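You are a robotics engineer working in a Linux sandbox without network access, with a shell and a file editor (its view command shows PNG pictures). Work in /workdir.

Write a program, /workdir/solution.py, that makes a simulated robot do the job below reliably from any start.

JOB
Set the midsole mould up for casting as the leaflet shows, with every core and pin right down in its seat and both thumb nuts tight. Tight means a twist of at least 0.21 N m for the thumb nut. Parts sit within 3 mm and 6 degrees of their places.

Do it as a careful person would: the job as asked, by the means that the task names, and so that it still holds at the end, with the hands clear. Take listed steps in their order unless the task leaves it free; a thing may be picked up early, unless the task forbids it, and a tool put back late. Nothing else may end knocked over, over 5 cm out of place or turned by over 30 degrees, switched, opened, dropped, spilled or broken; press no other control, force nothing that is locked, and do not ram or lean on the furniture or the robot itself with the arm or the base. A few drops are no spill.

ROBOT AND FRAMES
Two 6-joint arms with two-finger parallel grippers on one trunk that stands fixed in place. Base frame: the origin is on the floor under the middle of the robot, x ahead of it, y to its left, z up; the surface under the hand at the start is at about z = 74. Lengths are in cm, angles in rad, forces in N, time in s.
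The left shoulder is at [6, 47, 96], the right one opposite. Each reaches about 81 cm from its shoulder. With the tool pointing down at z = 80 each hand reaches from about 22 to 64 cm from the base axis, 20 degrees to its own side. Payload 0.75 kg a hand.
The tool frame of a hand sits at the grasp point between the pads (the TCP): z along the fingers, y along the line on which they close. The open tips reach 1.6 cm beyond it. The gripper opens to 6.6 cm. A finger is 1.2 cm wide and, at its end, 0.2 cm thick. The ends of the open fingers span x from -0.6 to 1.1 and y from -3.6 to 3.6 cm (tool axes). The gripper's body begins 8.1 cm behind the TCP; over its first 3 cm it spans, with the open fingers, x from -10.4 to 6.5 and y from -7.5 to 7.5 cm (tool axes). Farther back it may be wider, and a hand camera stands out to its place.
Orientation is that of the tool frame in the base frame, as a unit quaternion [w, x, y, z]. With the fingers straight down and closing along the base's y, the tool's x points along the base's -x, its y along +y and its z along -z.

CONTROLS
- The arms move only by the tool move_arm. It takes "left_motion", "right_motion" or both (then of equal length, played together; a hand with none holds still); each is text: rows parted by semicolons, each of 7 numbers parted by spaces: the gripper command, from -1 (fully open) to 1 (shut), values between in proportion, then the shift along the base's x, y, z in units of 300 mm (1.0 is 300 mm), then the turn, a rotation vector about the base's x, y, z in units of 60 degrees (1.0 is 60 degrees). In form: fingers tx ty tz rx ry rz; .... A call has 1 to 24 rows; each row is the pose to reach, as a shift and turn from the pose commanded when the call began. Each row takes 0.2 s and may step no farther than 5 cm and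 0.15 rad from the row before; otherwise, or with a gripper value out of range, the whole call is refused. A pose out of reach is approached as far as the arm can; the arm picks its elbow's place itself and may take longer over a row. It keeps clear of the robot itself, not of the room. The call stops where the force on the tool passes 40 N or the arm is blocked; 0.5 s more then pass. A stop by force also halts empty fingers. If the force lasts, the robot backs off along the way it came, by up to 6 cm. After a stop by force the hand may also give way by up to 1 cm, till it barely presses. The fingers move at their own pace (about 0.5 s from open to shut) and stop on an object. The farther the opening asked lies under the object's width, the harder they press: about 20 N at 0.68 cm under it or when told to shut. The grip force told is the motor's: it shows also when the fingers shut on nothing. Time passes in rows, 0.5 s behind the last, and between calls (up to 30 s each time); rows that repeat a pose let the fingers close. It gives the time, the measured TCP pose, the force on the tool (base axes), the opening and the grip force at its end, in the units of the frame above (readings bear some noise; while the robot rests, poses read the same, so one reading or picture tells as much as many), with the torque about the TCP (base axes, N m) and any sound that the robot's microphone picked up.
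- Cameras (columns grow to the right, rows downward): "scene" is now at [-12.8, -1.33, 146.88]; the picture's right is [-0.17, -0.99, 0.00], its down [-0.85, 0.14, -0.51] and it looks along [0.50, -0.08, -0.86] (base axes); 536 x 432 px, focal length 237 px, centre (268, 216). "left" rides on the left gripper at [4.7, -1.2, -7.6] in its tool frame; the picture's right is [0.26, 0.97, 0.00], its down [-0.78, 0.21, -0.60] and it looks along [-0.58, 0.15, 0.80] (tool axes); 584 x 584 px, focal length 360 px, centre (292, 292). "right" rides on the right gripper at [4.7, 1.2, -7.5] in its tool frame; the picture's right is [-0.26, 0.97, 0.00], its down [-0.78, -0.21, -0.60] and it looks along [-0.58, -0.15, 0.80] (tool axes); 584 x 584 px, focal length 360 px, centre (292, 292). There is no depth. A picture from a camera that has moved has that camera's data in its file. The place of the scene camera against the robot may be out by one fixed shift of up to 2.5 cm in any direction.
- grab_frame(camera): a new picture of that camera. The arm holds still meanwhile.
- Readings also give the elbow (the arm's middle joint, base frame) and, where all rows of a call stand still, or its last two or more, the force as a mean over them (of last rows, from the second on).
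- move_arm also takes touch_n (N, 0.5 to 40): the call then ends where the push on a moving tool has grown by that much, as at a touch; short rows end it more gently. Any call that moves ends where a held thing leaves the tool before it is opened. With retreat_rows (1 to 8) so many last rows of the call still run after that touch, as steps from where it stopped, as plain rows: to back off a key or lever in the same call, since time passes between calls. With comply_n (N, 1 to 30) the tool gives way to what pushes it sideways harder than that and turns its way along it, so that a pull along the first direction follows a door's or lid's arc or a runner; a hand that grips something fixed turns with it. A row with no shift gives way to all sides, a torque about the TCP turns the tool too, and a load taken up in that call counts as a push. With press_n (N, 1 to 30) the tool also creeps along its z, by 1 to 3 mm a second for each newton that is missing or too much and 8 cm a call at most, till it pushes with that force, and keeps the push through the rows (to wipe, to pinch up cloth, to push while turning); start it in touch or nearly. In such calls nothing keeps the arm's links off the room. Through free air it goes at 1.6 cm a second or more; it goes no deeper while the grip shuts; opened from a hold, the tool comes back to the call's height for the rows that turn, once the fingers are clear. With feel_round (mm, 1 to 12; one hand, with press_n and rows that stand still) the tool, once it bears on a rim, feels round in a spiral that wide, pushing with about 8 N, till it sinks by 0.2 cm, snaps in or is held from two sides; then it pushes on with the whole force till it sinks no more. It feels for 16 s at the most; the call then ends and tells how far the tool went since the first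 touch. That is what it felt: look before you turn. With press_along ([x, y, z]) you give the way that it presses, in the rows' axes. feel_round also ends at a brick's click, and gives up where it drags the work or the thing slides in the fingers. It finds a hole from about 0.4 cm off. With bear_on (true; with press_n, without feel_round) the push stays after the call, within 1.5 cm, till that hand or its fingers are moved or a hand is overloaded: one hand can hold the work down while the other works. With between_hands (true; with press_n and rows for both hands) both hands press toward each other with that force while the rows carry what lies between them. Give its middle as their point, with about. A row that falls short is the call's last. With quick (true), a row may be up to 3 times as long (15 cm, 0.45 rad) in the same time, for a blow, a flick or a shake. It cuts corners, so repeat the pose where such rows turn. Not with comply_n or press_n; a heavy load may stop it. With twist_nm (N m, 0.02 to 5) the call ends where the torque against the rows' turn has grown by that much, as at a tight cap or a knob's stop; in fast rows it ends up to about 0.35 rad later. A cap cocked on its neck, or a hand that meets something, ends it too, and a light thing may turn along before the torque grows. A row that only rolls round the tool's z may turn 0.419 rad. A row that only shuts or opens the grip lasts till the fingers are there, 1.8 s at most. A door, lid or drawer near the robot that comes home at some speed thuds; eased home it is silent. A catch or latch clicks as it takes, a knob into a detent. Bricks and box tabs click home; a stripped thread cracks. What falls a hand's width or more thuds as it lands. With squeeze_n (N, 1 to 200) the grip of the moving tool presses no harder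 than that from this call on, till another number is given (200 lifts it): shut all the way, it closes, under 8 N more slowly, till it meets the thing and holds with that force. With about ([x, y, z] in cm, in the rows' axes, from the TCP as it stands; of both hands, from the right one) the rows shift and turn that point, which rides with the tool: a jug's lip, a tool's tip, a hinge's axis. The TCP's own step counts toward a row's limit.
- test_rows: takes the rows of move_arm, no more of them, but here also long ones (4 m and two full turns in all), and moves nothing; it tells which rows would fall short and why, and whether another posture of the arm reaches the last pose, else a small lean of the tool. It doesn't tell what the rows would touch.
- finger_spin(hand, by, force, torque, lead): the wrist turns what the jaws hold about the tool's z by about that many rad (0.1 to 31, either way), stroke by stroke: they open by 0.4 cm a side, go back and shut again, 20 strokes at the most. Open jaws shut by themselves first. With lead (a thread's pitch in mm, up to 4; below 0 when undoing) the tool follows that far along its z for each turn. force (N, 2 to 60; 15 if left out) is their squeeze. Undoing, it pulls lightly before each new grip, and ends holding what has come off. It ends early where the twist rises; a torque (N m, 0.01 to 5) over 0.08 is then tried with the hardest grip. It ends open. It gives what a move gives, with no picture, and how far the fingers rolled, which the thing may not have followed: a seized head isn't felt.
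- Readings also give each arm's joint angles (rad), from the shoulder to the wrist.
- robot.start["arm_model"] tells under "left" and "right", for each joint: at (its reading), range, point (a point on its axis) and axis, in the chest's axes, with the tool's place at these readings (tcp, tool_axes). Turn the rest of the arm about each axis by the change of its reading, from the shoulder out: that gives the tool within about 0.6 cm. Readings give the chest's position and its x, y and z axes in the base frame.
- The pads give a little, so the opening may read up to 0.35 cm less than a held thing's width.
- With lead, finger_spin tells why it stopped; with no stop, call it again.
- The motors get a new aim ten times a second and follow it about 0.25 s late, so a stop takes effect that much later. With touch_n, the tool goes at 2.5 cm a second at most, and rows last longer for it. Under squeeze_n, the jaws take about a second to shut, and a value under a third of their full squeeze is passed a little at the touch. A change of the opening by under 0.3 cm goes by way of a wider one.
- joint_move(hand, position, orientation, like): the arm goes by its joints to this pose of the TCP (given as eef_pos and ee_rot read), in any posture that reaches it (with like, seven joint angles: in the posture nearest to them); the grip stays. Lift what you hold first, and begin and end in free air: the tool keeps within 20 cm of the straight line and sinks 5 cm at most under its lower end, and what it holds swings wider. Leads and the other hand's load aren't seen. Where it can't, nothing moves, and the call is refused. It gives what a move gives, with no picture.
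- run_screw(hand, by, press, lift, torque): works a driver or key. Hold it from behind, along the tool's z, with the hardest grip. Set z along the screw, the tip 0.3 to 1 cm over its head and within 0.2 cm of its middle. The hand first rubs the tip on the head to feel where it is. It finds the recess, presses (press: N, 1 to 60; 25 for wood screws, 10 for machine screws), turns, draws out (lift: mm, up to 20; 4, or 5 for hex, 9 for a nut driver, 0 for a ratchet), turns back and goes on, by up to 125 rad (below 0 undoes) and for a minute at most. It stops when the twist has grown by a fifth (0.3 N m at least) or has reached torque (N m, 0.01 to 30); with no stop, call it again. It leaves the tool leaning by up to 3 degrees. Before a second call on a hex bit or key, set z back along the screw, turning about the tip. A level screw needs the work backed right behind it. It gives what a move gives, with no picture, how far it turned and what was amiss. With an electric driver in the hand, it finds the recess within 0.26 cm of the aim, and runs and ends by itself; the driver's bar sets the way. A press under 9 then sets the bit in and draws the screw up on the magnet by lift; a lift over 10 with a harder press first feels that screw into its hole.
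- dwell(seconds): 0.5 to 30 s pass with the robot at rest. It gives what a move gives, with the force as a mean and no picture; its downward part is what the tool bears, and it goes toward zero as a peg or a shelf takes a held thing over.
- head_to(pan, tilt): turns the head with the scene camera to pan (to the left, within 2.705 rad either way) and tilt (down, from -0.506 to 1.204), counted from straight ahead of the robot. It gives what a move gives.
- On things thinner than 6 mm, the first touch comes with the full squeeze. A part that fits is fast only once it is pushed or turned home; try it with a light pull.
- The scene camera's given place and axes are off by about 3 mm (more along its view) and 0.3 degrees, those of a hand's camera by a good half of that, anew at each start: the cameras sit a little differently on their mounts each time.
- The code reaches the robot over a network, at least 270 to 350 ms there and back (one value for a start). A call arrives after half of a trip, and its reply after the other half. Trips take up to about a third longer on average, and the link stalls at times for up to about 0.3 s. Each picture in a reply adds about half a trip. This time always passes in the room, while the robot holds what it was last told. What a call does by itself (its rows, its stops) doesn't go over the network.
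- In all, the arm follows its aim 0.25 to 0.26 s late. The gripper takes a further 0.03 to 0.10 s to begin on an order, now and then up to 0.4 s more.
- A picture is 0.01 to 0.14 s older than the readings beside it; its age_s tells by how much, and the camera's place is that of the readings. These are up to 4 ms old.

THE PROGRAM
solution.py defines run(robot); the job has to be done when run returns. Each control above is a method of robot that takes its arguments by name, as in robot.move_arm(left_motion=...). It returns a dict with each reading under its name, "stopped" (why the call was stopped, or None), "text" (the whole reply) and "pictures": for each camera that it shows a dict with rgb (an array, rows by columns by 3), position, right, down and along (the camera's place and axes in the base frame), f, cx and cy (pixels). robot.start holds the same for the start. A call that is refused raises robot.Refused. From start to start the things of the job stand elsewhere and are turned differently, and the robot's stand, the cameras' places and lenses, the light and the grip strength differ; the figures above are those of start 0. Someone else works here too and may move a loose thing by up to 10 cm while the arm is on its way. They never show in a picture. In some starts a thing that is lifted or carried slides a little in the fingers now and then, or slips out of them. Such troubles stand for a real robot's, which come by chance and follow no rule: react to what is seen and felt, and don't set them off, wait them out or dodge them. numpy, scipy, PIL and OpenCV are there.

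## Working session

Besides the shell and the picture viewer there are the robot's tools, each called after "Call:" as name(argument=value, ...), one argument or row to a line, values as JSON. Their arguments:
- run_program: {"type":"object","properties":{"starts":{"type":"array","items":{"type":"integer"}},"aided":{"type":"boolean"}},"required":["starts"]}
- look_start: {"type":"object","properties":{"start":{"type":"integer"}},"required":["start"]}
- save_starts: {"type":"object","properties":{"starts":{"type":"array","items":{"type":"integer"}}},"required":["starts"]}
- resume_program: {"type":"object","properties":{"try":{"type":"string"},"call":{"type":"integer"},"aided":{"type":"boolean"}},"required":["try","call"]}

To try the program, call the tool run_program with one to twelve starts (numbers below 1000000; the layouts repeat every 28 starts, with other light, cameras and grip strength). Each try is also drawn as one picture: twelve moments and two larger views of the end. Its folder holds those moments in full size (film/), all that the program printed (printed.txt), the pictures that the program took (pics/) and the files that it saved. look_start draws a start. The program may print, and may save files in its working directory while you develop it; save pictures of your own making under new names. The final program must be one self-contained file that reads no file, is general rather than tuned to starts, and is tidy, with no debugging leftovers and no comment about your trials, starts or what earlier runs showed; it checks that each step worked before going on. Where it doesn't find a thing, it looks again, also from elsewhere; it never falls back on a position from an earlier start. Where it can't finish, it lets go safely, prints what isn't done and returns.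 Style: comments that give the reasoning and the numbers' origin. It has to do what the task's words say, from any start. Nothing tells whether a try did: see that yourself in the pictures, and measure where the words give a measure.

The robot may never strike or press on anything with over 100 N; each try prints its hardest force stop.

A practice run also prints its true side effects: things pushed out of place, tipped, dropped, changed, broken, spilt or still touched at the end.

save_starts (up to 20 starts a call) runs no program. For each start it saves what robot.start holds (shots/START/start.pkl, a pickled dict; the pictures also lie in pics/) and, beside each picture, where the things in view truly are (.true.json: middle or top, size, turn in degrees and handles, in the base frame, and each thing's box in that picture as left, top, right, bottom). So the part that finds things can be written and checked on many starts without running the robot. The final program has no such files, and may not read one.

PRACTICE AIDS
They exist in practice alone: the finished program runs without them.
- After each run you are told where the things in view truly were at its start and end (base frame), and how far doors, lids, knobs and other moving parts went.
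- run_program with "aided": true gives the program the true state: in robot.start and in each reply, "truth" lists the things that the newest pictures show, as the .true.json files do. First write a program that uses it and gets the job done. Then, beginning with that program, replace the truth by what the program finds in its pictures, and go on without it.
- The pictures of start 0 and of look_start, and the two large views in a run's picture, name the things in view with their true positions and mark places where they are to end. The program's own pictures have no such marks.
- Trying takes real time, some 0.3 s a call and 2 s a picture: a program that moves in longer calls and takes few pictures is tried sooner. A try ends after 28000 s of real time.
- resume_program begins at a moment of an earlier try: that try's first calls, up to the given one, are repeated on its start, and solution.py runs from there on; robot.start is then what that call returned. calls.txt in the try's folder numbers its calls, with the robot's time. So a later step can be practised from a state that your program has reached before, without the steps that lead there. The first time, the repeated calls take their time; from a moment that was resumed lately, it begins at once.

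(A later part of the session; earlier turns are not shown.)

```bash
cd /workdir; cat src/80_job.py
```

```text
# ---------------------------------------------------------------- the job

class Seat:
    """A place in the mould: the height of the part's foot there, and how far it has to go in."""

    def __init__(self, kind, place, height, depth):
        self.kind, self.offset, self.depth = kind, pose((*place, height)), depth
        self.part, self.done, self.tries = None, False, 0
        self.thread = THREAD        # how far a nut has yet to go down


def leaflet_steps():
    top = PLATE_THICKNESS
    return [[Seat(ARCH, ARCH_SEAT, -1.4, 0.6)],
            [Seat(BALL, BALL_SEAT, -1.4, 0.6)],
            [Seat(HEEL, HEEL_SEAT, -1.4, 0.6)],
            [Seat(GUIDE, place, -1.8, 1.8) for place in GUIDE_HOLES],
            [Seat(PLATE, (0, 0), 0.0, 2.6)],
            [Seat(NUT, place, top, 1.2) for place in STUDS],
            [Seat(PIN, place, top - PIN.neck, PIN.neck) for place in PIN_HOLES],
            [Seat(BUSH, SPRUE_HOLE, top - 0.7, 0.7)]]


class Job(Hands):
    def __init__(self, robot):
        super().__init__(robot)
        self.steps = leaflet_steps()
        self.last_seen = None

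    # ---- finding

    def survey(self):
        bench, wrong = self.bench, []
        for pan, tilt in ((-0.15, 0.8), (0.15, 0.7), (-0.45, 0.9), (0.5, 0.8), (0.0, 0.95)):
            view = self.overview(pan, tilt)
            if bench.lay_out(view, wrong):
                bench.find_plate(view)
                bench.notice(view)
                try:
                    self.use(min(self.arms, key=lambda arm: apart(bench.rack, pose(arm.chain.shoulder))))
                    return self.see_rack()
                except Setback as setback:
                    print(setback)
                    wrong = [] if self.arm.calibrated or wrong else [bench.mould]
                    for arm in self.arms:
                        self.park(arm)
                        arm.forget()
        raise Missing("the mould and the rack can't be made out")

    def at_hand(self, kind):
        return [part for part in self.bench.parts if part.kind is kind and part.loose and not part.vague]

    def see_plate(self, part):
        """At first the plate is taken to lie level, though either way round."""
        ways = (0.8, 0.0, 0.04, 0.003), (0.4, 0.5, 1.0, 0.1), (0.7, -0.7, 1.0, 0.1)
        slant, side, height, lean = ways[part.looks - 1]
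        for view in self.views_of(part.middle, 22, [(slant, side)]):
            view.blocked_by(self.bench.screens(part))
            fits = []
            for T in (part.T, part.T @ upright((0, 0, 0), np.pi)):
                cov = self.arm.doubt(view, T) + resting(T, T[:3, 3], 1.5, height, lean, 0.1)
                fits.append(view.find(PLATE.edges, T, cov, 0.12))
            fit = max(fits, key=lambda fit: fit.count)
            if fit.share > 0.6:
                part.T, part.vague = fit.T, False

    def inspect(self, kind, count=1):
        """Has a close look at what might be such a part, until so many are at hand. Tells whether they are."""
        bench = self.bench
        for _ in range(16):
            vague = [part for part in bench.parts if part.vague and part.kind.hue == kind.hue and part.looks < 3 and
                     (part.kind is PLATE) == (kind is PLATE)]
            if len(self.at_hand(kind)) >= count or not vague:
                break
            part = min(vague, key=lambda part: np.linalg.norm(part.middle - self.arm.chain.shoulder) +
                       10 * part.looks + 100 * part.doubtful)
            part.looks += 1
            if kind is PLATE:
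                self.see_plate(part)
            elif part.looks == 1 and kind is not GUIDE:
                for view in self.views_of(part.middle, 17, [(0.8, 0.0)]):
                    bench.notice(view)
            elif views := list(self.views_of(part.middle, 14, [(0.7, -0.9), (0.3, 0.0), (0.7, 0.9)])):
                bench.make_out(views, part)
        return len(self.at_hand(kind)) >= count

    def sweep(self, kind, points, near, count=1):
        """Looks at these points with the hands' cameras, the nearest first, until so many such parts are at hand."""
        while not self.inspect(kind, count):
            if not len(points):
                return False
            point = points[np.linalg.norm(points - near, axis=1).argmin()]
            done = np.linalg.norm(points - point, axis=1) < 2
            for view in self.views_of(point, 21, [(0.4, 0.0)]):
                self.bench.notice(view)
                done |= self.bench.shows(view, points) & (np.linalg.norm(points - view.camera[:3, 3], axis=1) < 30)
                if kind is GUIDE:
                    self.bench.notice_guide(view, points[done])
            points = points[~done]
        return True

    def find(self, kind):
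        """Sees to it that a part of this kind is at hand. One that has gone astray is looked for at once, where it
        was last seen. Then it looks from the head, then where the head can't see, and then everywhere in reach."""
        bench = self.bench
        if self.last_seen is None and self.inspect(kind):
            return
        near = bench.mould[:3, 3] if self.last_seen is None else self.last_seen
        points = np.array([(x, y, bench.level_under(np.array([x, y, 0.0])) + 1.0)
                           for x, y in View.GRID[::8, ::8][bench.top[::8, ::8]]
                           if min(np.linalg.norm(arm.chain.shoulder[:2] - (x, y)) for arm in self.arms) < 72])
        points = points[LEAFLET_WEDGE.at(bench.leaflet).gap(points) > 0]
        if self.last_seen is not None and kind is not PLATE:
            count = sum(seat.kind is kind and seat.part is None for seats in self.steps for seat in seats)
            self.sweep(kind, points[np.linalg.norm((points - near)[:, :2], axis=1) < 11], near, count)
        self.last_seen = None
        if self.inspect(kind):
            return
        view = self.overview()
        bench.notice(view)
        if kind is PLATE:
            bench.find_plate(view)
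        elif not self.sweep(kind, points[~bench.shows(view, points)], near):
            # It may have been taken for another part of its colour.
            for part in bench.parts:
                if part.loose and part.kind.hue == kind.hue and part.kind is not PLATE:
                    part.doubt()
            self.sweep(kind, points, near)
        if not self.inspect(kind):
            raise Missing(f"no {kind.name} is to be found")

    def study(self, part):
        """Looks from several sides at an oval core, whose turn one picture tells only to about 2 degrees."""
        bench, kind = self.bench, part.kind
        if kind in (BALL, HEEL) and part.yaw_doubt > 0.005 and lean_of(part.T) < 0.1:
            yaw, turns = yaw_of(part.T), []
            ways = [(0.8, side) for side in (-1.2, -0.4, 0.4, 1.2)]
            for view in self.views_of(apply(part.T, UP * kind.height), 10.5, ways):
                if bench.shows_part(view, part):
                    fitted = bench.measure(view, part, self.arm.doubt(view, part.T))
                    seen = view.oval_yaw(kind, part.T) if fitted else None
                    if seen is not None:
                        turns.append(wrap(seen - yaw, np.pi))
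                    if part.loose:
                        self.make_sure(view, part, fitted)
            if turns:
                part.T, part.yaw_doubt = upright(part.T[:3, 3], yaw + np.median(turns)), 0.002

    # ---- one seat

    def height_in(self, view, seat, least_share=0.5):
        """How high a picture shows a seat's part to stand over its place; None if it doesn't show it there."""
        part, T = seat.part, self.seen @ self.bench.mould @ seat.offset
        T = T @ upright((0, 0, 0), yaw_of(inv(T) @ part.T))
        view.blocked_by(self.bench.screens(part))
        starts = [raised(T, height) for height in np.arange(0, seat.depth + 0.1, 0.3)]
        cov = resting(T, T[:3, 3], 0.05, 0.5, 0.01, part.yaw_doubt)
        fit = view.best_fit(part.kind.edges, T, cov, starts)
        if fit.share < least_share:
            return None
        part.T = inv(self.seen) @ fit.T
        return fit.T[2, 3] - T[2, 3]

    def bring(self, seat):
        """Takes a part to its seat, or one stage on the way there."""
        bench, kind = self.bench, seat.kind
        self.find(kind)
        parts = self.at_hand(kind)
        for part in parts:
            self.study(part)
        # After a mishap the arch core may have rolled over, and only its width between the fingers tells that.
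        gauge = kind is ARCH and seat.tries > 1
        move = plan_move(bench, self.arms, parts, bench.mould @ seat.offset, seat.depth + 1.4, gauge)
        if move is None:
            parts[0].doubt()
            raise Setback(f"the {kind.name} can't be gripped where it lies")
        arm, part, goal, opening = move.arm, move.part, move.goal, move.leave_opening
        self.take(move)
        if np.abs(arm.held @ move.grip - np.eye(4)).max() > 0.3 and kind is not PLATE:
            # It has slid in the fingers, so another turn of the hand may now suit it better.
            choice = plan_turn(bench, arm, goal, seat.depth + 1.4)
            goal, opening = (goal, opening) if choice[0] is None else choice
        if not move.final:
            return self.lay(goal, opening)
        if kind is PLATE:
            # The plate will hide the mould, so the hand takes its bearings short of it.
            T = raised(goal, 6.5) @ inv(arm.held)
            self.go(pose(10 * unit(T[:3, 0] * (1, 1, 0))) @ T)
            self.sight()
        if kind is NUT:
            self.start_thread(goal, seat.depth)
        else:
            self.insert(goal, seat.depth)
        self.let_go(part, opening)
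        part.loose, seat.part, seat.thread = False, part, THREAD
        if kind is PLATE:
            self.landmark = PLATE.edges

    def fill(self, seat):
        if seat.part is None:
            self.bring(seat)
        if seat.part is not None:
            if seat.kind is NUT:
                self.tighten(seat)
            self.confirm(seat)
            seat.done = True

    def is_down(self, seat):
        """A picture tells a part's height to about 1.5 mm. Where one leaves a doubt, others are taken."""
        limit = 0.3 if seat.kind is NUT else 0.18
        # A core that sits cocked on its pocket's edge still matches half of the edges of a level one.
        height = self.height_in(self.sight(), seat, 0.72)
        if height is not None and height <= limit:
            return True
        views = self.views_of(seat.part.middle, 13, [(0.9, 0.5), (0.9, -0.5), (0.6, 0.0)])
        return any(height is not None and height <= limit
                   for height in (self.height_in(view, seat, 0.6) for view in views))

    def lies_flat(self, seat):
        """The arch core, 2.6 long, can rest with one end on the rim of its pocket, 0.6 higher. Seen along its length
        it then looks much as if it were in. From the side, a picture tells its slope to about 0.04."""
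        bench, part = self.bench, seat.part
        across = wrap(yaw_of(bench.mould) + np.pi / 2 - self.arm.bearing(part.middle), np.pi)
        for view in self.views_of(part.middle, 11, [(0.8, 0.7 * across), (0.6, across), (0.9, 0.4 * across)]):
            view.blocked_by(bench.screens(part))
            T = self.seen @ bench.mould @ seat.offset
            cocked = [T @ pose(0.3 * UP, rotm((0, slope, 0))) for slope in (-0.25, 0.25)]
            fit = view.best_fit(ARCH.edges, T, resting(T, T[:3, 3], 0.1, 0.5, 0.15, 0.1), [T] + cocked)
            if fit.share > 0.6:
                return abs(fit.T[2, 0]) < 0.07 and fit.T[2, 3] < T[2, 3] + 0.18
        return False

    def confirm(self, seat):
        """A part that isn't right in its seat is taken out again. Of the 6 degrees allowed, 3.5 are granted."""
        part, kind = seat.part, seat.kind
        if not self.is_down(seat) or (kind is ARCH and not self.lies_flat(seat)):
            if kind is not NUT:
                part.doubt()
                seat.part = None
            raise Lost(part.middle, f"the {kind.name} isn't down in its seat")
        self.study(part)
        if kind in (BALL, HEEL) and abs(wrap(yaw_of(inv(self.bench.mould) @ part.T), np.pi)) > 0.06:
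            part.loose, seat.part = True, None
            raise Setback(f"the {kind.name} is turned in its seat")

    # ---- the thumb nuts

    def start_thread(self, goal, depth):
        """Sets the nut on its stud and gives it a first turn, bearing down so that the thread takes."""
        arm, centre = self.arm, goal[:3, 3]
        goals = swung(raised(goal, THREAD), centre, np.arange(0, 0.9, 0.1))
        strains = arm.strain(arm.joints_for(goals @ inv(arm.held)))
        self.insert(goals[np.cumprod(strains <= strains[0] + 0.7).sum() - 1], depth - THREAD)
        path = arm.joints_for(swung(raised(arm.tool, -0.4), apply(arm.tool, arm.held[:3, 3]), -np.arange(0, 1.7, 0.1)))
        count = max(1, np.cumprod(arm.strain(path) < 3).sum())
        arm.follow(path[:count], bear=True)

    def tighten(self, seat):
        """Runs the nut down stroke by stroke, and then turns it on until it withstands the grip."""
        nut, centre = seat.part, apply(self.bench.mould, seat.offset[:3, 3])
        # The hand strays by up to 0.6 on its way back round the nut.
        opening = NUT.width + 1.7
        _, first, span, arm = min(((*plan_stroke(self.bench, arm, nut, centre, opening), arm) for arm in self.arms),
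                                  key=lambda choice: choice[0])
        if first is None:
            raise Missing("there is no room to turn the thumb nut")
        self.use(arm)
        arm.opening, pad = opening, TIP - 0.35 * UP
        self.go(raised(first, THREAD + 2.0))
        # Seven steps make an eighth of a turn; two more are kept in reserve.
        step, last = np.pi / 28, round(span * 28 / np.pi)
        turned, look_at, begin = 0.0, 0.0, 0
        while turned < 3 * 2 * np.pi * THREAD / PITCH:
            if turned >= look_at:
                seen = self.height_in(self.sight(), seat)
                if seen is None:
                    nut.doubt()
                    seat.part = None
                    raise Lost(nut.middle, "the thumb nut has come off its stud")
                # Once the thread has taken, counting the turns tells the height better than a picture does.
                seat.thread = np.clip(np.clip(seat.thread, seen - 0.2, seen + 0.2), 0, THREAD)
                poses, look_at = self.seen @ swung(first, centre, -step * np.arange(last + 3)), turned + 2 * np.pi
            arm.settle(pad, apply(raised(poses[begin], seat.thread), pad), 0.12, 3, 0.2)
            arm.grip(0)
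            if not -0.45 < arm.width - NUT.width < 0.2:
                raise Setback("the fingers didn't close on the thumb nut")
            stroke = raised(poses, seat.thread - 0.25 * (seat.thread > THREAD - 0.2))
            if seat.thread > 0.15:
                arm.follow(arm.joints_for(stroke[begin:last + 1]), bear=True, twist_nm=0.25)
                look_at = 0.0 if arm.reading["stopped"] else look_at
            elif self.wrench(stroke[begin + 1:], pad):
                return self.let_go(nut)
            end = np.argmin([np.linalg.norm(rotv(T[:3, :3].T @ arm.tool[:3, :3])) for T in stroke])
            turned += max(step * (end - begin), 0.5)
            seat.thread = max(0, seat.thread - step * (end - begin) * PITCH / (2 * np.pi))
            # A stroke that broke off near the end probably began on the corners, so the next begins elsewhere.
            begin = (begin + 2) % 6 if seat.thread < 0.15 and end < last - 1 else 0
            arm.grip(opening)
            arm.follow(arm.joints_for(raised(poses[max(end, begin)::-1][:max(end - begin, 0) + 1], seat.thread + 0.1)))
        raise Missing("the thumb nut doesn't come tight")

    def wrench(self, stroke, pad):
        """Turns by a few degrees at a time, and tells whether the nut has prised the fingers open. Its flats rise
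        by 1.1 cm a rad, so the least grip of 20 N takes 0.22 N m for that, and about 0.1 N m more for friction.
        Turning on from there would only work the fingers off the nut."""
        arm, path = self.arm, self.arm.joints_for(stroke)
        least, done, middle = arm.width, 0, apply(stroke[0], pad)
        while done < len(path) and arm.width > NUT.width - 0.37:
            resisted = arm.width > least + 0.03
            steps = path[done:done + 1] if resisted else path[:-2][done:done + 3]
            if not len(steps) or np.linalg.norm((apply(arm.tool, pad) - middle)[:2]) > 0.55:
                break
            arm.follow(steps, 2, bear=True)
            if arm.width > least + 0.125:
                return True
            least, done = min(least, arm.width), done + len(steps)
        return False

    def recover(self):
        """Empties the hand and takes it clear. What it holds goes into the rack, on a free spot of the bench, or else
        on what lies right under it."""
        arm, part = self.arm, self.arm.load
        for step in [self.lift, self.rack_up, self.lay_aside] * (not arm.overloaded) + [self.lower]:
            if arm.load is not None and not arm.slipped:
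                with suppress(Setback, self.robot.Refused):
                    step()
        if arm.slipped:
            # What has slipped out is first looked for straight under the hand.
            T, arm.load = arm.tool @ arm.held, None
            level = self.bench.level_under(apply(T, part.kind.body.middle), part)
            fall = apply(T, part.kind.points)[:, 2].min() - level
            part.T, part.loose, part.vague, part.looks = raised(T, -max(fall, 0)), True, True, 0
            self.last_seen = part.middle
        with suppress(Setback, self.robot.Refused):
            self.let_go(part)

    def work(self):
        self.survey()
        for seats in self.steps:
            # The hand leans over what is nearer to it, so far seats come first. One that gives trouble waits.
            seats.sort(key=lambda seat: -apart(self.bench.mould @ seat.offset, pose(self.arm.chain.shoulder)))
            while empty := [seat for seat in seats if not seat.done]:
                seat = min(empty, key=lambda seat: seat.tries // 4)
                if seat.tries == 12:
                    raise Missing(f"the {seat.kind.name} couldn't be seated")
                seat.tries += 1
                try:
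                    self.fill(seat)
                except Missing:
                    raise
                except (Setback, self.robot.Refused) as setback:
                    print(setback)
                    if isinstance(setback, Lost):
                        self.last_seen = setback.place
                    self.recover()


def run(robot):
    job = Job(robot)
    try:
        job.work()
    except (Setback, robot.Refused) as setback:
        print("Gave up:", setback)
        job.recover()
    left = [seat.kind.name for seats in job.steps for seat in seats if not seat.done]
    if left:
        print("Not done:", ", ".join(left))
    for arm in job.arms:
        with suppress(Setback, robot.Refused):
            job.park(arm)
```

```bash
cd /workdir; cat src/00_head.py src/25_parts.py; cat dev/cock.py dev/archonly.py dev/ar1.py dev/ar2.py
```

```text
"""Sets the midsole mould up for casting, in the order of its leaflet.

Lengths are in cm and angles in rad. A pose is a 4 x 4 matrix; a twist is a shift and a rotation vector.
"""
from contextlib import suppress
from itertools import product

import cv2
import numpy as np
from scipy.interpolate import CubicSpline
from scipy.spatial import ConvexHull
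from scipy.spatial.transform import Rotation


class Setback(Exception):
    """A step didn't go as planned. The job then looks again and tries anew."""


class Lost(Setback):
    """A part is no longer at the place where it was."""

    def __init__(self, place, message):
        super().__init__(message)
        self.place = place


class Missing(Setback):
    """Trying anew wouldn't help."""


# ---------------------------------------------------------------- poses

UP = np.array([0.0, 0.0, 1.0])


def unit(v):
    v = np.asarray(v, float)
    return v / np.maximum(np.linalg.norm(v, axis=-1, keepdims=True), 1e-9)


def rotm(vector):
    return cv2.Rodrigues(np.array(vector, float))[0]


def rotv(matrix):
    return Rotation.from_matrix(matrix).as_rotvec()


def wrap(angle, period=2 * np.pi):
    return (angle + period / 2) % period - period / 2


def pose(place=(0, 0, 0), rotation=np.eye(3)):
    T = np.eye(4)
    T[:3, :3], T[:3, 3] = rotation, place
    return T


def upright(place, yaw=0.0):
    return pose(place, rotm(UP * yaw))


def inv(T):
    return pose(-T[:3, :3].T @ T[:3, 3], T[:3, :3].T)


def apply(T, points):
    return np.asarray(points, float) @ T[:3, :3].T + T[:3, 3]


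def raised(T, height):
    return pose(UP * height) @ T


def twist(x):
    return pose(x[:3], rotm(x[3:]))


def untwist(T):
    return np.r_[T[:3, 3], rotv(T[:3, :3])]


def adjoint(T):
    """Turns a small twist in T's own frame into the same twist in the frame that T is given in."""
    R = T[:3, :3]
    return np.block([[R, np.cross(T[:3, 3], R.T).T], [np.zeros((3, 3)), R]])


def between(A, B, share):
    turn = rotv(B[:3, :3] @ A[:3, :3].T)
    return pose(A[:3, 3] + share * (B[:3, 3] - A[:3, 3]), rotm(share * turn) @ A[:3, :3])


def swung(T, centre, turns):
    """The poses that T takes when it is turned about the vertical through a centre."""
    return np.array([upright(centre, turn) @ pose(-centre) @ T for turn in turns])


def heading(angle):
    return np.array([np.cos(angle), np.sin(angle), 0.0])


def yaw_of(T):
    return np.arctan2(T[1, 0], T[0, 0])


def lean_of(T):
    return np.arccos(np.clip(T[2, 2], -1, 1))


def apart(A, B):
    return np.linalg.norm(A[:3, 3] - B[:3, 3])


def spread(*deviations):
    return np.diag(np.square(np.array(deviations, float)))


# ---------------------------------------------------------------- the loose parts and their rack

class Kind:
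    """A sort of part. Its frame lies in the middle of its foot, with x along its length.

    body is the piece that the fingers take, at one of the heights in holds, and stem a piece below it. rim is the
    border of the top face and marks are other edges on that face. period is the turn after which the part looks the
    same (0 if round). rests names the ways in which it can lie on a level surface. play is how far from the middle
    of its seat it still finds its way in."""

    def __init__(self, name, hue, body, holds=(), rim=None, stem=None, marks=None, period=0.0, rests=("upright",),
                 play=0.08):
        self.name, self.hue, self.body, self.rim, self.stem, self.period = name, hue, body, rim, stem, period
        self.holds, self.colour, self.play = holds, MIXES[hue], play
        self.marks = np.zeros((0, 14)) if marks is None else marks
        self.length, self.width = np.ptp(body.points[:, :2], axis=0)
        self.neck, self.height = body.points[:, 2].min(), body.points[:, 2].max()
        self.solids = [body] if stem is None else [body, stem]
        self.points = np.vstack([solid.points for solid in self.solids])
        self.hulls = [solid.blunted() for solid in self.solids]
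        self.dots = np.vstack([hull.dots(1.2) for hull in self.hulls])
        ways = {"upright": np.eye(4), "lying": pose(UP * self.width / 2, rotm((np.pi / 2, 0, 0))),
                "upside down": pose(UP * self.height, rotm((np.pi, 0, 0)))}
        self.rests, self.rolls = [ways[way] for way in rests], "lying" in rests
        # The turns that it is tried in when it is first seen: at rest, and leaning in steps of 30 degrees.
        self.restings = [rotm(UP * yaw) @ rest[:3, :3] for rest in self.rests
                         for yaw in np.arange(0, 6.28 if abs(rest[2, 2]) < 0.5 else period or 0.1, np.pi / 8)]
        self.leanings = [rotm(UP * yaw) @ rotm((lean, 0, 0)) @ rotm(UP * spin) for lean in np.arange(7) * np.pi / 6
                         for yaw in np.linspace(0, 2 * np.pi, int(1 + 10 * np.sin(lean)), endpoint=False)
                         for spin in np.arange(0, period or 0.1, np.pi / 3)]
        self.turns = np.array([upright((0, 0, 0), yaw) for yaw in np.arange(0, 6.28, period or np.pi / 16)])

    def edges(self, eye):
        steel = self.hue == "steel"
        outline, stem = self.body.outline(eye, self.colour, either=steel), np.zeros((0, 14))
        if self.stem is not None:
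            # A red pin's stem is of bare steel.
            stem = self.stem.outline(eye, GREY if self.hue == "red" else self.colour, either=self.hue == "red")
            body = self.body.hit(eye, stem[:, :3] - eye, 0.05)
            # In front of the body, only shading sets the stem off.
            stem[np.isfinite(body), 9:] = 0.5, 0.5, 0.5, 0.6, True
            stem = stem[body > 1]
            outline = outline[np.isinf(self.stem.hit(eye, outline[:, :3] - eye, 0.05))]
        if eye[2] < self.height + 0.5:
            return np.vstack([outline, stem])

        def frontal(table):
            """A wall seen at a grazing angle mirrors the bench, and then the rim above it looks like the outline."""
            outward = -unit(table[:, 6:9] * [1, 1, 0])
            return np.clip(((unit(eye - table[:, :3]) * outward).sum(1) - 0.2) / 0.3, 0, 1)

        lower = (outline[:, 2] < (self.neck + self.height) / 2) & (np.abs(outline[:, 5]) < 0.7)
        outline[lower, 12] *= frontal(outline[lower])
        rim = facing(self.rim, eye, -1.0)
        crease = frontal(rim) > 0.3
        rim[:, 9:12], rim[:, 13] = np.where(crease[:, None], 0.5, self.colour), crease | steel
        rim[:, 12] = 0.6
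        return np.vstack([outline[outline[:, 12] > 0.05], stem, rim, self.marks])


class Plate(Kind):
    def edges(self, eye):
        return np.vstack([unhidden(PLATE_TOP, eye, [PLATE_HANDLE], 0.1),
                          facing(HANDLE_FOOT, eye, 0.5), facing(HANDLE_TOP, eye, -0.5)])


def oval_core(name, hue, a, b):
    """Both ends are chamfered by 0.1 over 0.24."""
    angle = np.arange(48) * np.pi / 24
    body = Solid(np.vstack([np.c_[(a - less) * np.cos(angle), (b - less) * np.sin(angle), np.full(48, z)]
                            for less, z in ((0.1, 0.0), (0.0, 0.25), (0.0, 1.97), (0.11, 2.2))]))
    return Kind(name, hue, body, (1.5, 1.1), ring(0, 0, 2.2, a - 0.11, b - 0.11, 56, -1), period=np.pi,
                rests=("upright", "lying"), play=0.12)


def arch_core(a, b, height, chamfer):
    """All its edges are chamfered, and both borders of a chamfer show."""
    half = np.array([a, b, height / 2])
    body = Solid([UP * height / 2 + signs * (half - chamfer * (1 - axis))
                  for axis in np.eye(3) for signs in product((-1, 1), repeat=3)])
    rims = [frame((less - a, a - less), (less - b, b - less), height - chamfer + less, 0.15, -1)
            for less in (chamfer, 0)]
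    return Kind("arch core", "brass", body, (1.1,), np.vstack(rims), period=np.pi)


ARCH = arch_core(1.3, 0.7, 1.3, 0.08)
BALL = oval_core("ball core", "green", 1.49, 1.39)
HEEL = oval_core("heel core", "blue", 1.285, 1.09)
GUIDE = Kind("guide pin", "steel", lathe([(0.4, 0.0), (0.6, 0.38), (0.6, 4.02), (0.4, 4.4)], sides=32), (3.3, 2.6),
             ring(0, 0, 4.4, 0.4, None, 18, -1), marks=ring(0, 0, 4.4, 0.4, None, 24, -1), rests=("lying", "upright"),
             play=0.16)
PLATE = Plate("cover plate", "steel", PLATE_HANDLE, (2.3,), stem=PLATE_SLAB, period=2 * np.pi, play=0.22)
NUT = Kind("thumb nut", "brass", lathe([(1.465, 0.5), (1.465, 1.5)]), (1.15, 0.85),
           ring(0, 0, 1.5, 1.465, None, 48, -1), lathe([(0.8, 0.0), (0.8, 0.5)], sides=16),
           ring(0, 0, 1.5, 0.42, count=24), rests=("upright", "upside down", "lying"))
PIN = Kind("core pin", "red", lathe([(0.63, 2.15), (0.63, 3.37), (0.52, 3.48)], sides=32), (3.0, 2.7, 2.35),
           ring(0, 0, 3.48, 0.52, None, 20, -1), lathe([(0.08, 0.0), (0.25, 0.35), (0.25, 2.15)], sides=16),
           rests=("lying", "upside down"), play=0.16)
BUSH = Kind("sprue bush", "brass", lathe([(1.1, 0.85), (1.1, 2.2)]), (1.75, 1.35), ring(0, 0, 2.2, 1.1, None, 40, -1),
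            lathe([(0.5, 0.0), (0.5, 0.85)], sides=16), ring(0, 0, 2.2, 0.5, count=24),
            rests=("upright", "upside down", "lying"))
THREAD = 0.77               # how high a nut stands over the plate when it is just set on its stud
PITCH = 0.125
COLOURED = [ARCH, BALL, HEEL, NUT, PIN, BUSH]

# What a patch of colour stands for until it has been seen from near by.
LUMPS = {hue: Kind("something " + hue, hue, lathe([(1.3, 0.0), (1.3, 2.0)], sides=8)) for hue in MIXES}

# The rack's frame lies in the middle of its top face, with x toward the end that holds the guide pins.
RACK_HEIGHT = 2.4
RACK_BLOCK = box((-9.8, 9.8), (-4.4, 4.4), (-RACK_HEIGHT, 0.0))
RACK_TABS = box((-11.8, 11.8), (-1.0, 1.0), (-RACK_HEIGHT, -1.7))
RACK_PLACES = ([(PIN, (x, y, -PIN.neck)) for x in (-7.6, -3.8, 0.0) for y in (-2.2, 2.2)] +
               [(GUIDE, (x, y, -1.6)) for x, y in ((7.6, -2.2), (7.6, 2.2), (3.8, 2.2))])
RACK_TOP = frame((-9.8, 9.8), (-4.4, 4.4), 0, 0.4)
RACK_CREASE = frame((-9.8, 9.8), (-4.4, 4.4), 0, 0.4, -1, weight=0.5)
RACK_FOOT = frame((-9.8, 9.8), (-4.4, 4.4), -RACK_HEIGHT, 0.5, weight=0.7)
RACK_HOLE = ring(3.8, -2.2, 0, 0.55, count=24)


def rack_edges(eye):
    return np.vstack([facing(RACK_TOP, eye, -0.01), facing(RACK_FOOT, eye, 2.0), facing(RACK_CREASE, eye, -2.0),
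                      RACK_HOLE])
_ins = Hands.insert
def _cock(s, goal, depth):
    if s.arm.load.kind is not ARCH or _S.get('cocked'): return _ins(s, goal, depth)
    _S['cocked'] = 1; k = int(abs(_S['robot'].start['right_ft_force'][0]) * 10 + abs(_S['robot'].start['left_ft_force'][1]) * 10) % 6
    off = s.bench.mould[:3, :3] @ np.array([(0.3, 0, 0), (-0.4, 0, 0), (0.2, 0, 0), (0, 0.3, 0), (-0.3, 0, 0), (0, -0.35, 0)][k]); _tr('COCK', off)
    goal = pose(off) @ goal; arm = s.arm
    s.go(pose(UP * (depth + 1.5)) @ goal @ inv(arm.held)); t = s.hover(goal, UP * (depth + 1.2))[:3, 3]; foot = arm.held[:3, 3]
    arm.shift(foot, t + UP * (depth + 0.45)); arm.settle(foot, t + UP * (depth + 0.45), 0.04, 4, 0.25); arm.shift(foot, t + UP * (depth - 0.1), step=0.2, bear=True)
Hands.insert = _cock
_steps = leaflet_steps
def leaflet_steps(): return _steps()[:1]
"""collect views of the arch core in its pocket (camera in mould frame) -> /tmp/arch/*.pkl"""
exec(open('/workdir/dev/lib.py').read())
from multiprocessing import Pool
os.makedirs('/tmp/arch',exist_ok=True)
SEAT=pose((*ARCH_SEAT,-1.4))
def one(d):
    try: L=pickle.load(open(d+'/log.pkl','rb'))
    except Exception: return
    out=[]
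    for n,e in enumerate(L):
        fits=dict(e.get('fits',[]))
        if 'mould' not in fits or not e.get('jpg'): continue
        T=e['out'].get('truth'); T=(T['things'] if isinstance(T,dict) else T) or []
        a=[t for t in T if t['name']=='arch core']
        if not a or a[0]['centre'][2]>77.6 or a[0]['centre'][2]<76.8: continue
        cam=inv(fits['mould']); v=view_of(e,cam); p=apply(SEAT,UP*1.3)
        if not v.inside(v.project(p),40) or np.linalg.norm(cam[:3,3]-p)>19: continue
        if e['depth'][int(v.project(p)[1]/3),int(v.project(p)[0]/3)]<100: continue
        out.append(dict(run=d.split('/')[-1],n=n,pic=next(iter(e['out']['pictures'].values())),jpg=next(iter(e['jpg'].values())),cam=cam,hand=e['depth'],truth=a[0],others=[t for t in T if t['name'] in('ball core','heel core')],w=e['out'].get('right_width')))
    pickle.dump(out,open('/tmp/arch/'+d.split('/')[-1]+'.pkl','wb')); return len(out)
if __name__=='__main__':
    with Pool(6) as p: print(p.map(one,sorted(d[:-8] for d in glob.glob('/workdir/runs/0[23]*/log.pkl'))[-85:]))
exec(open('/workdir/dev/lib.py').read())
from multiprocessing import Pool
SEAT=pose((*ARCH_SEAT,-1.4))
def blocks(r):
    s=list(MOULD_PIECES)
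    for t in r.get('others',[]):
        if abs(t['centre'][2]-77.5)<0.2:
            k,p=(BALL,BALL_SEAT) if t['name']=='ball core' else (HEEL,HEEL_SEAT); s+=[h.at(pose((*p,-1.4))) for h in k.hulls]
    return s
def test(v):
    T=SEAT; cov=resting(T,T[:3,3],0.05,0.5,0.01,0.1)
    lev=v.best_fit(ARCH.edges,T,cov,[raised(T,h) for h in (0,0.3,0.6)])
    cocked=[raised(T,0.3)@pose(rotation=rotm((0,p,0))) for p in(-0.25,0.25)]
    free=v.best_fit(ARCH.edges,T,resting(T,T[:3,3],0.1,0.5,0.15,0.1),[T]+cocked)
    c=max((v.fit(ARCH.edges,C,resting(C,C[:3,3],0.1,0.1,0.03,0.05)) for C in cocked),key=lambda f:f.score)
    r=rotv(T[:3,:3].T@free.T[:3,:3])
    return [lev.share,lev.T[2,3]+1.4,lev.score/lev.in_sight,c.score/max(c.in_sight,1),free.share,r[0],r[1],free.T[2,3]+1.4]
def one(f):
    out=[]
    for r in pickle.load(open(f,'rb')):
        v=View(dict(r['pic'],rgb=cv2.imdecode(r['jpg'],1))); v.camera=r['cam']; v.hand=r['hand'].astype(np.float32); v.blocked_by(blocks(r))
        d=apply(SEAT,UP*1.3)-v.camera[:3,3]
        out.append((r['run'],r['n'],r['truth']['tilt'],np.degrees(np.arctan2(d[1],d[0])),np.linalg.norm(d),np.arccos(-unit(d)[2]),*test(v)))
    return out
if __name__=='__main__':
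    with Pool(2) as p: R=sum(p.map(one,sorted(glob.glob('/tmp/arch/*.pkl'))),[])
    pickle.dump(R,open('/tmp/ar2.pkl','wb'))
```

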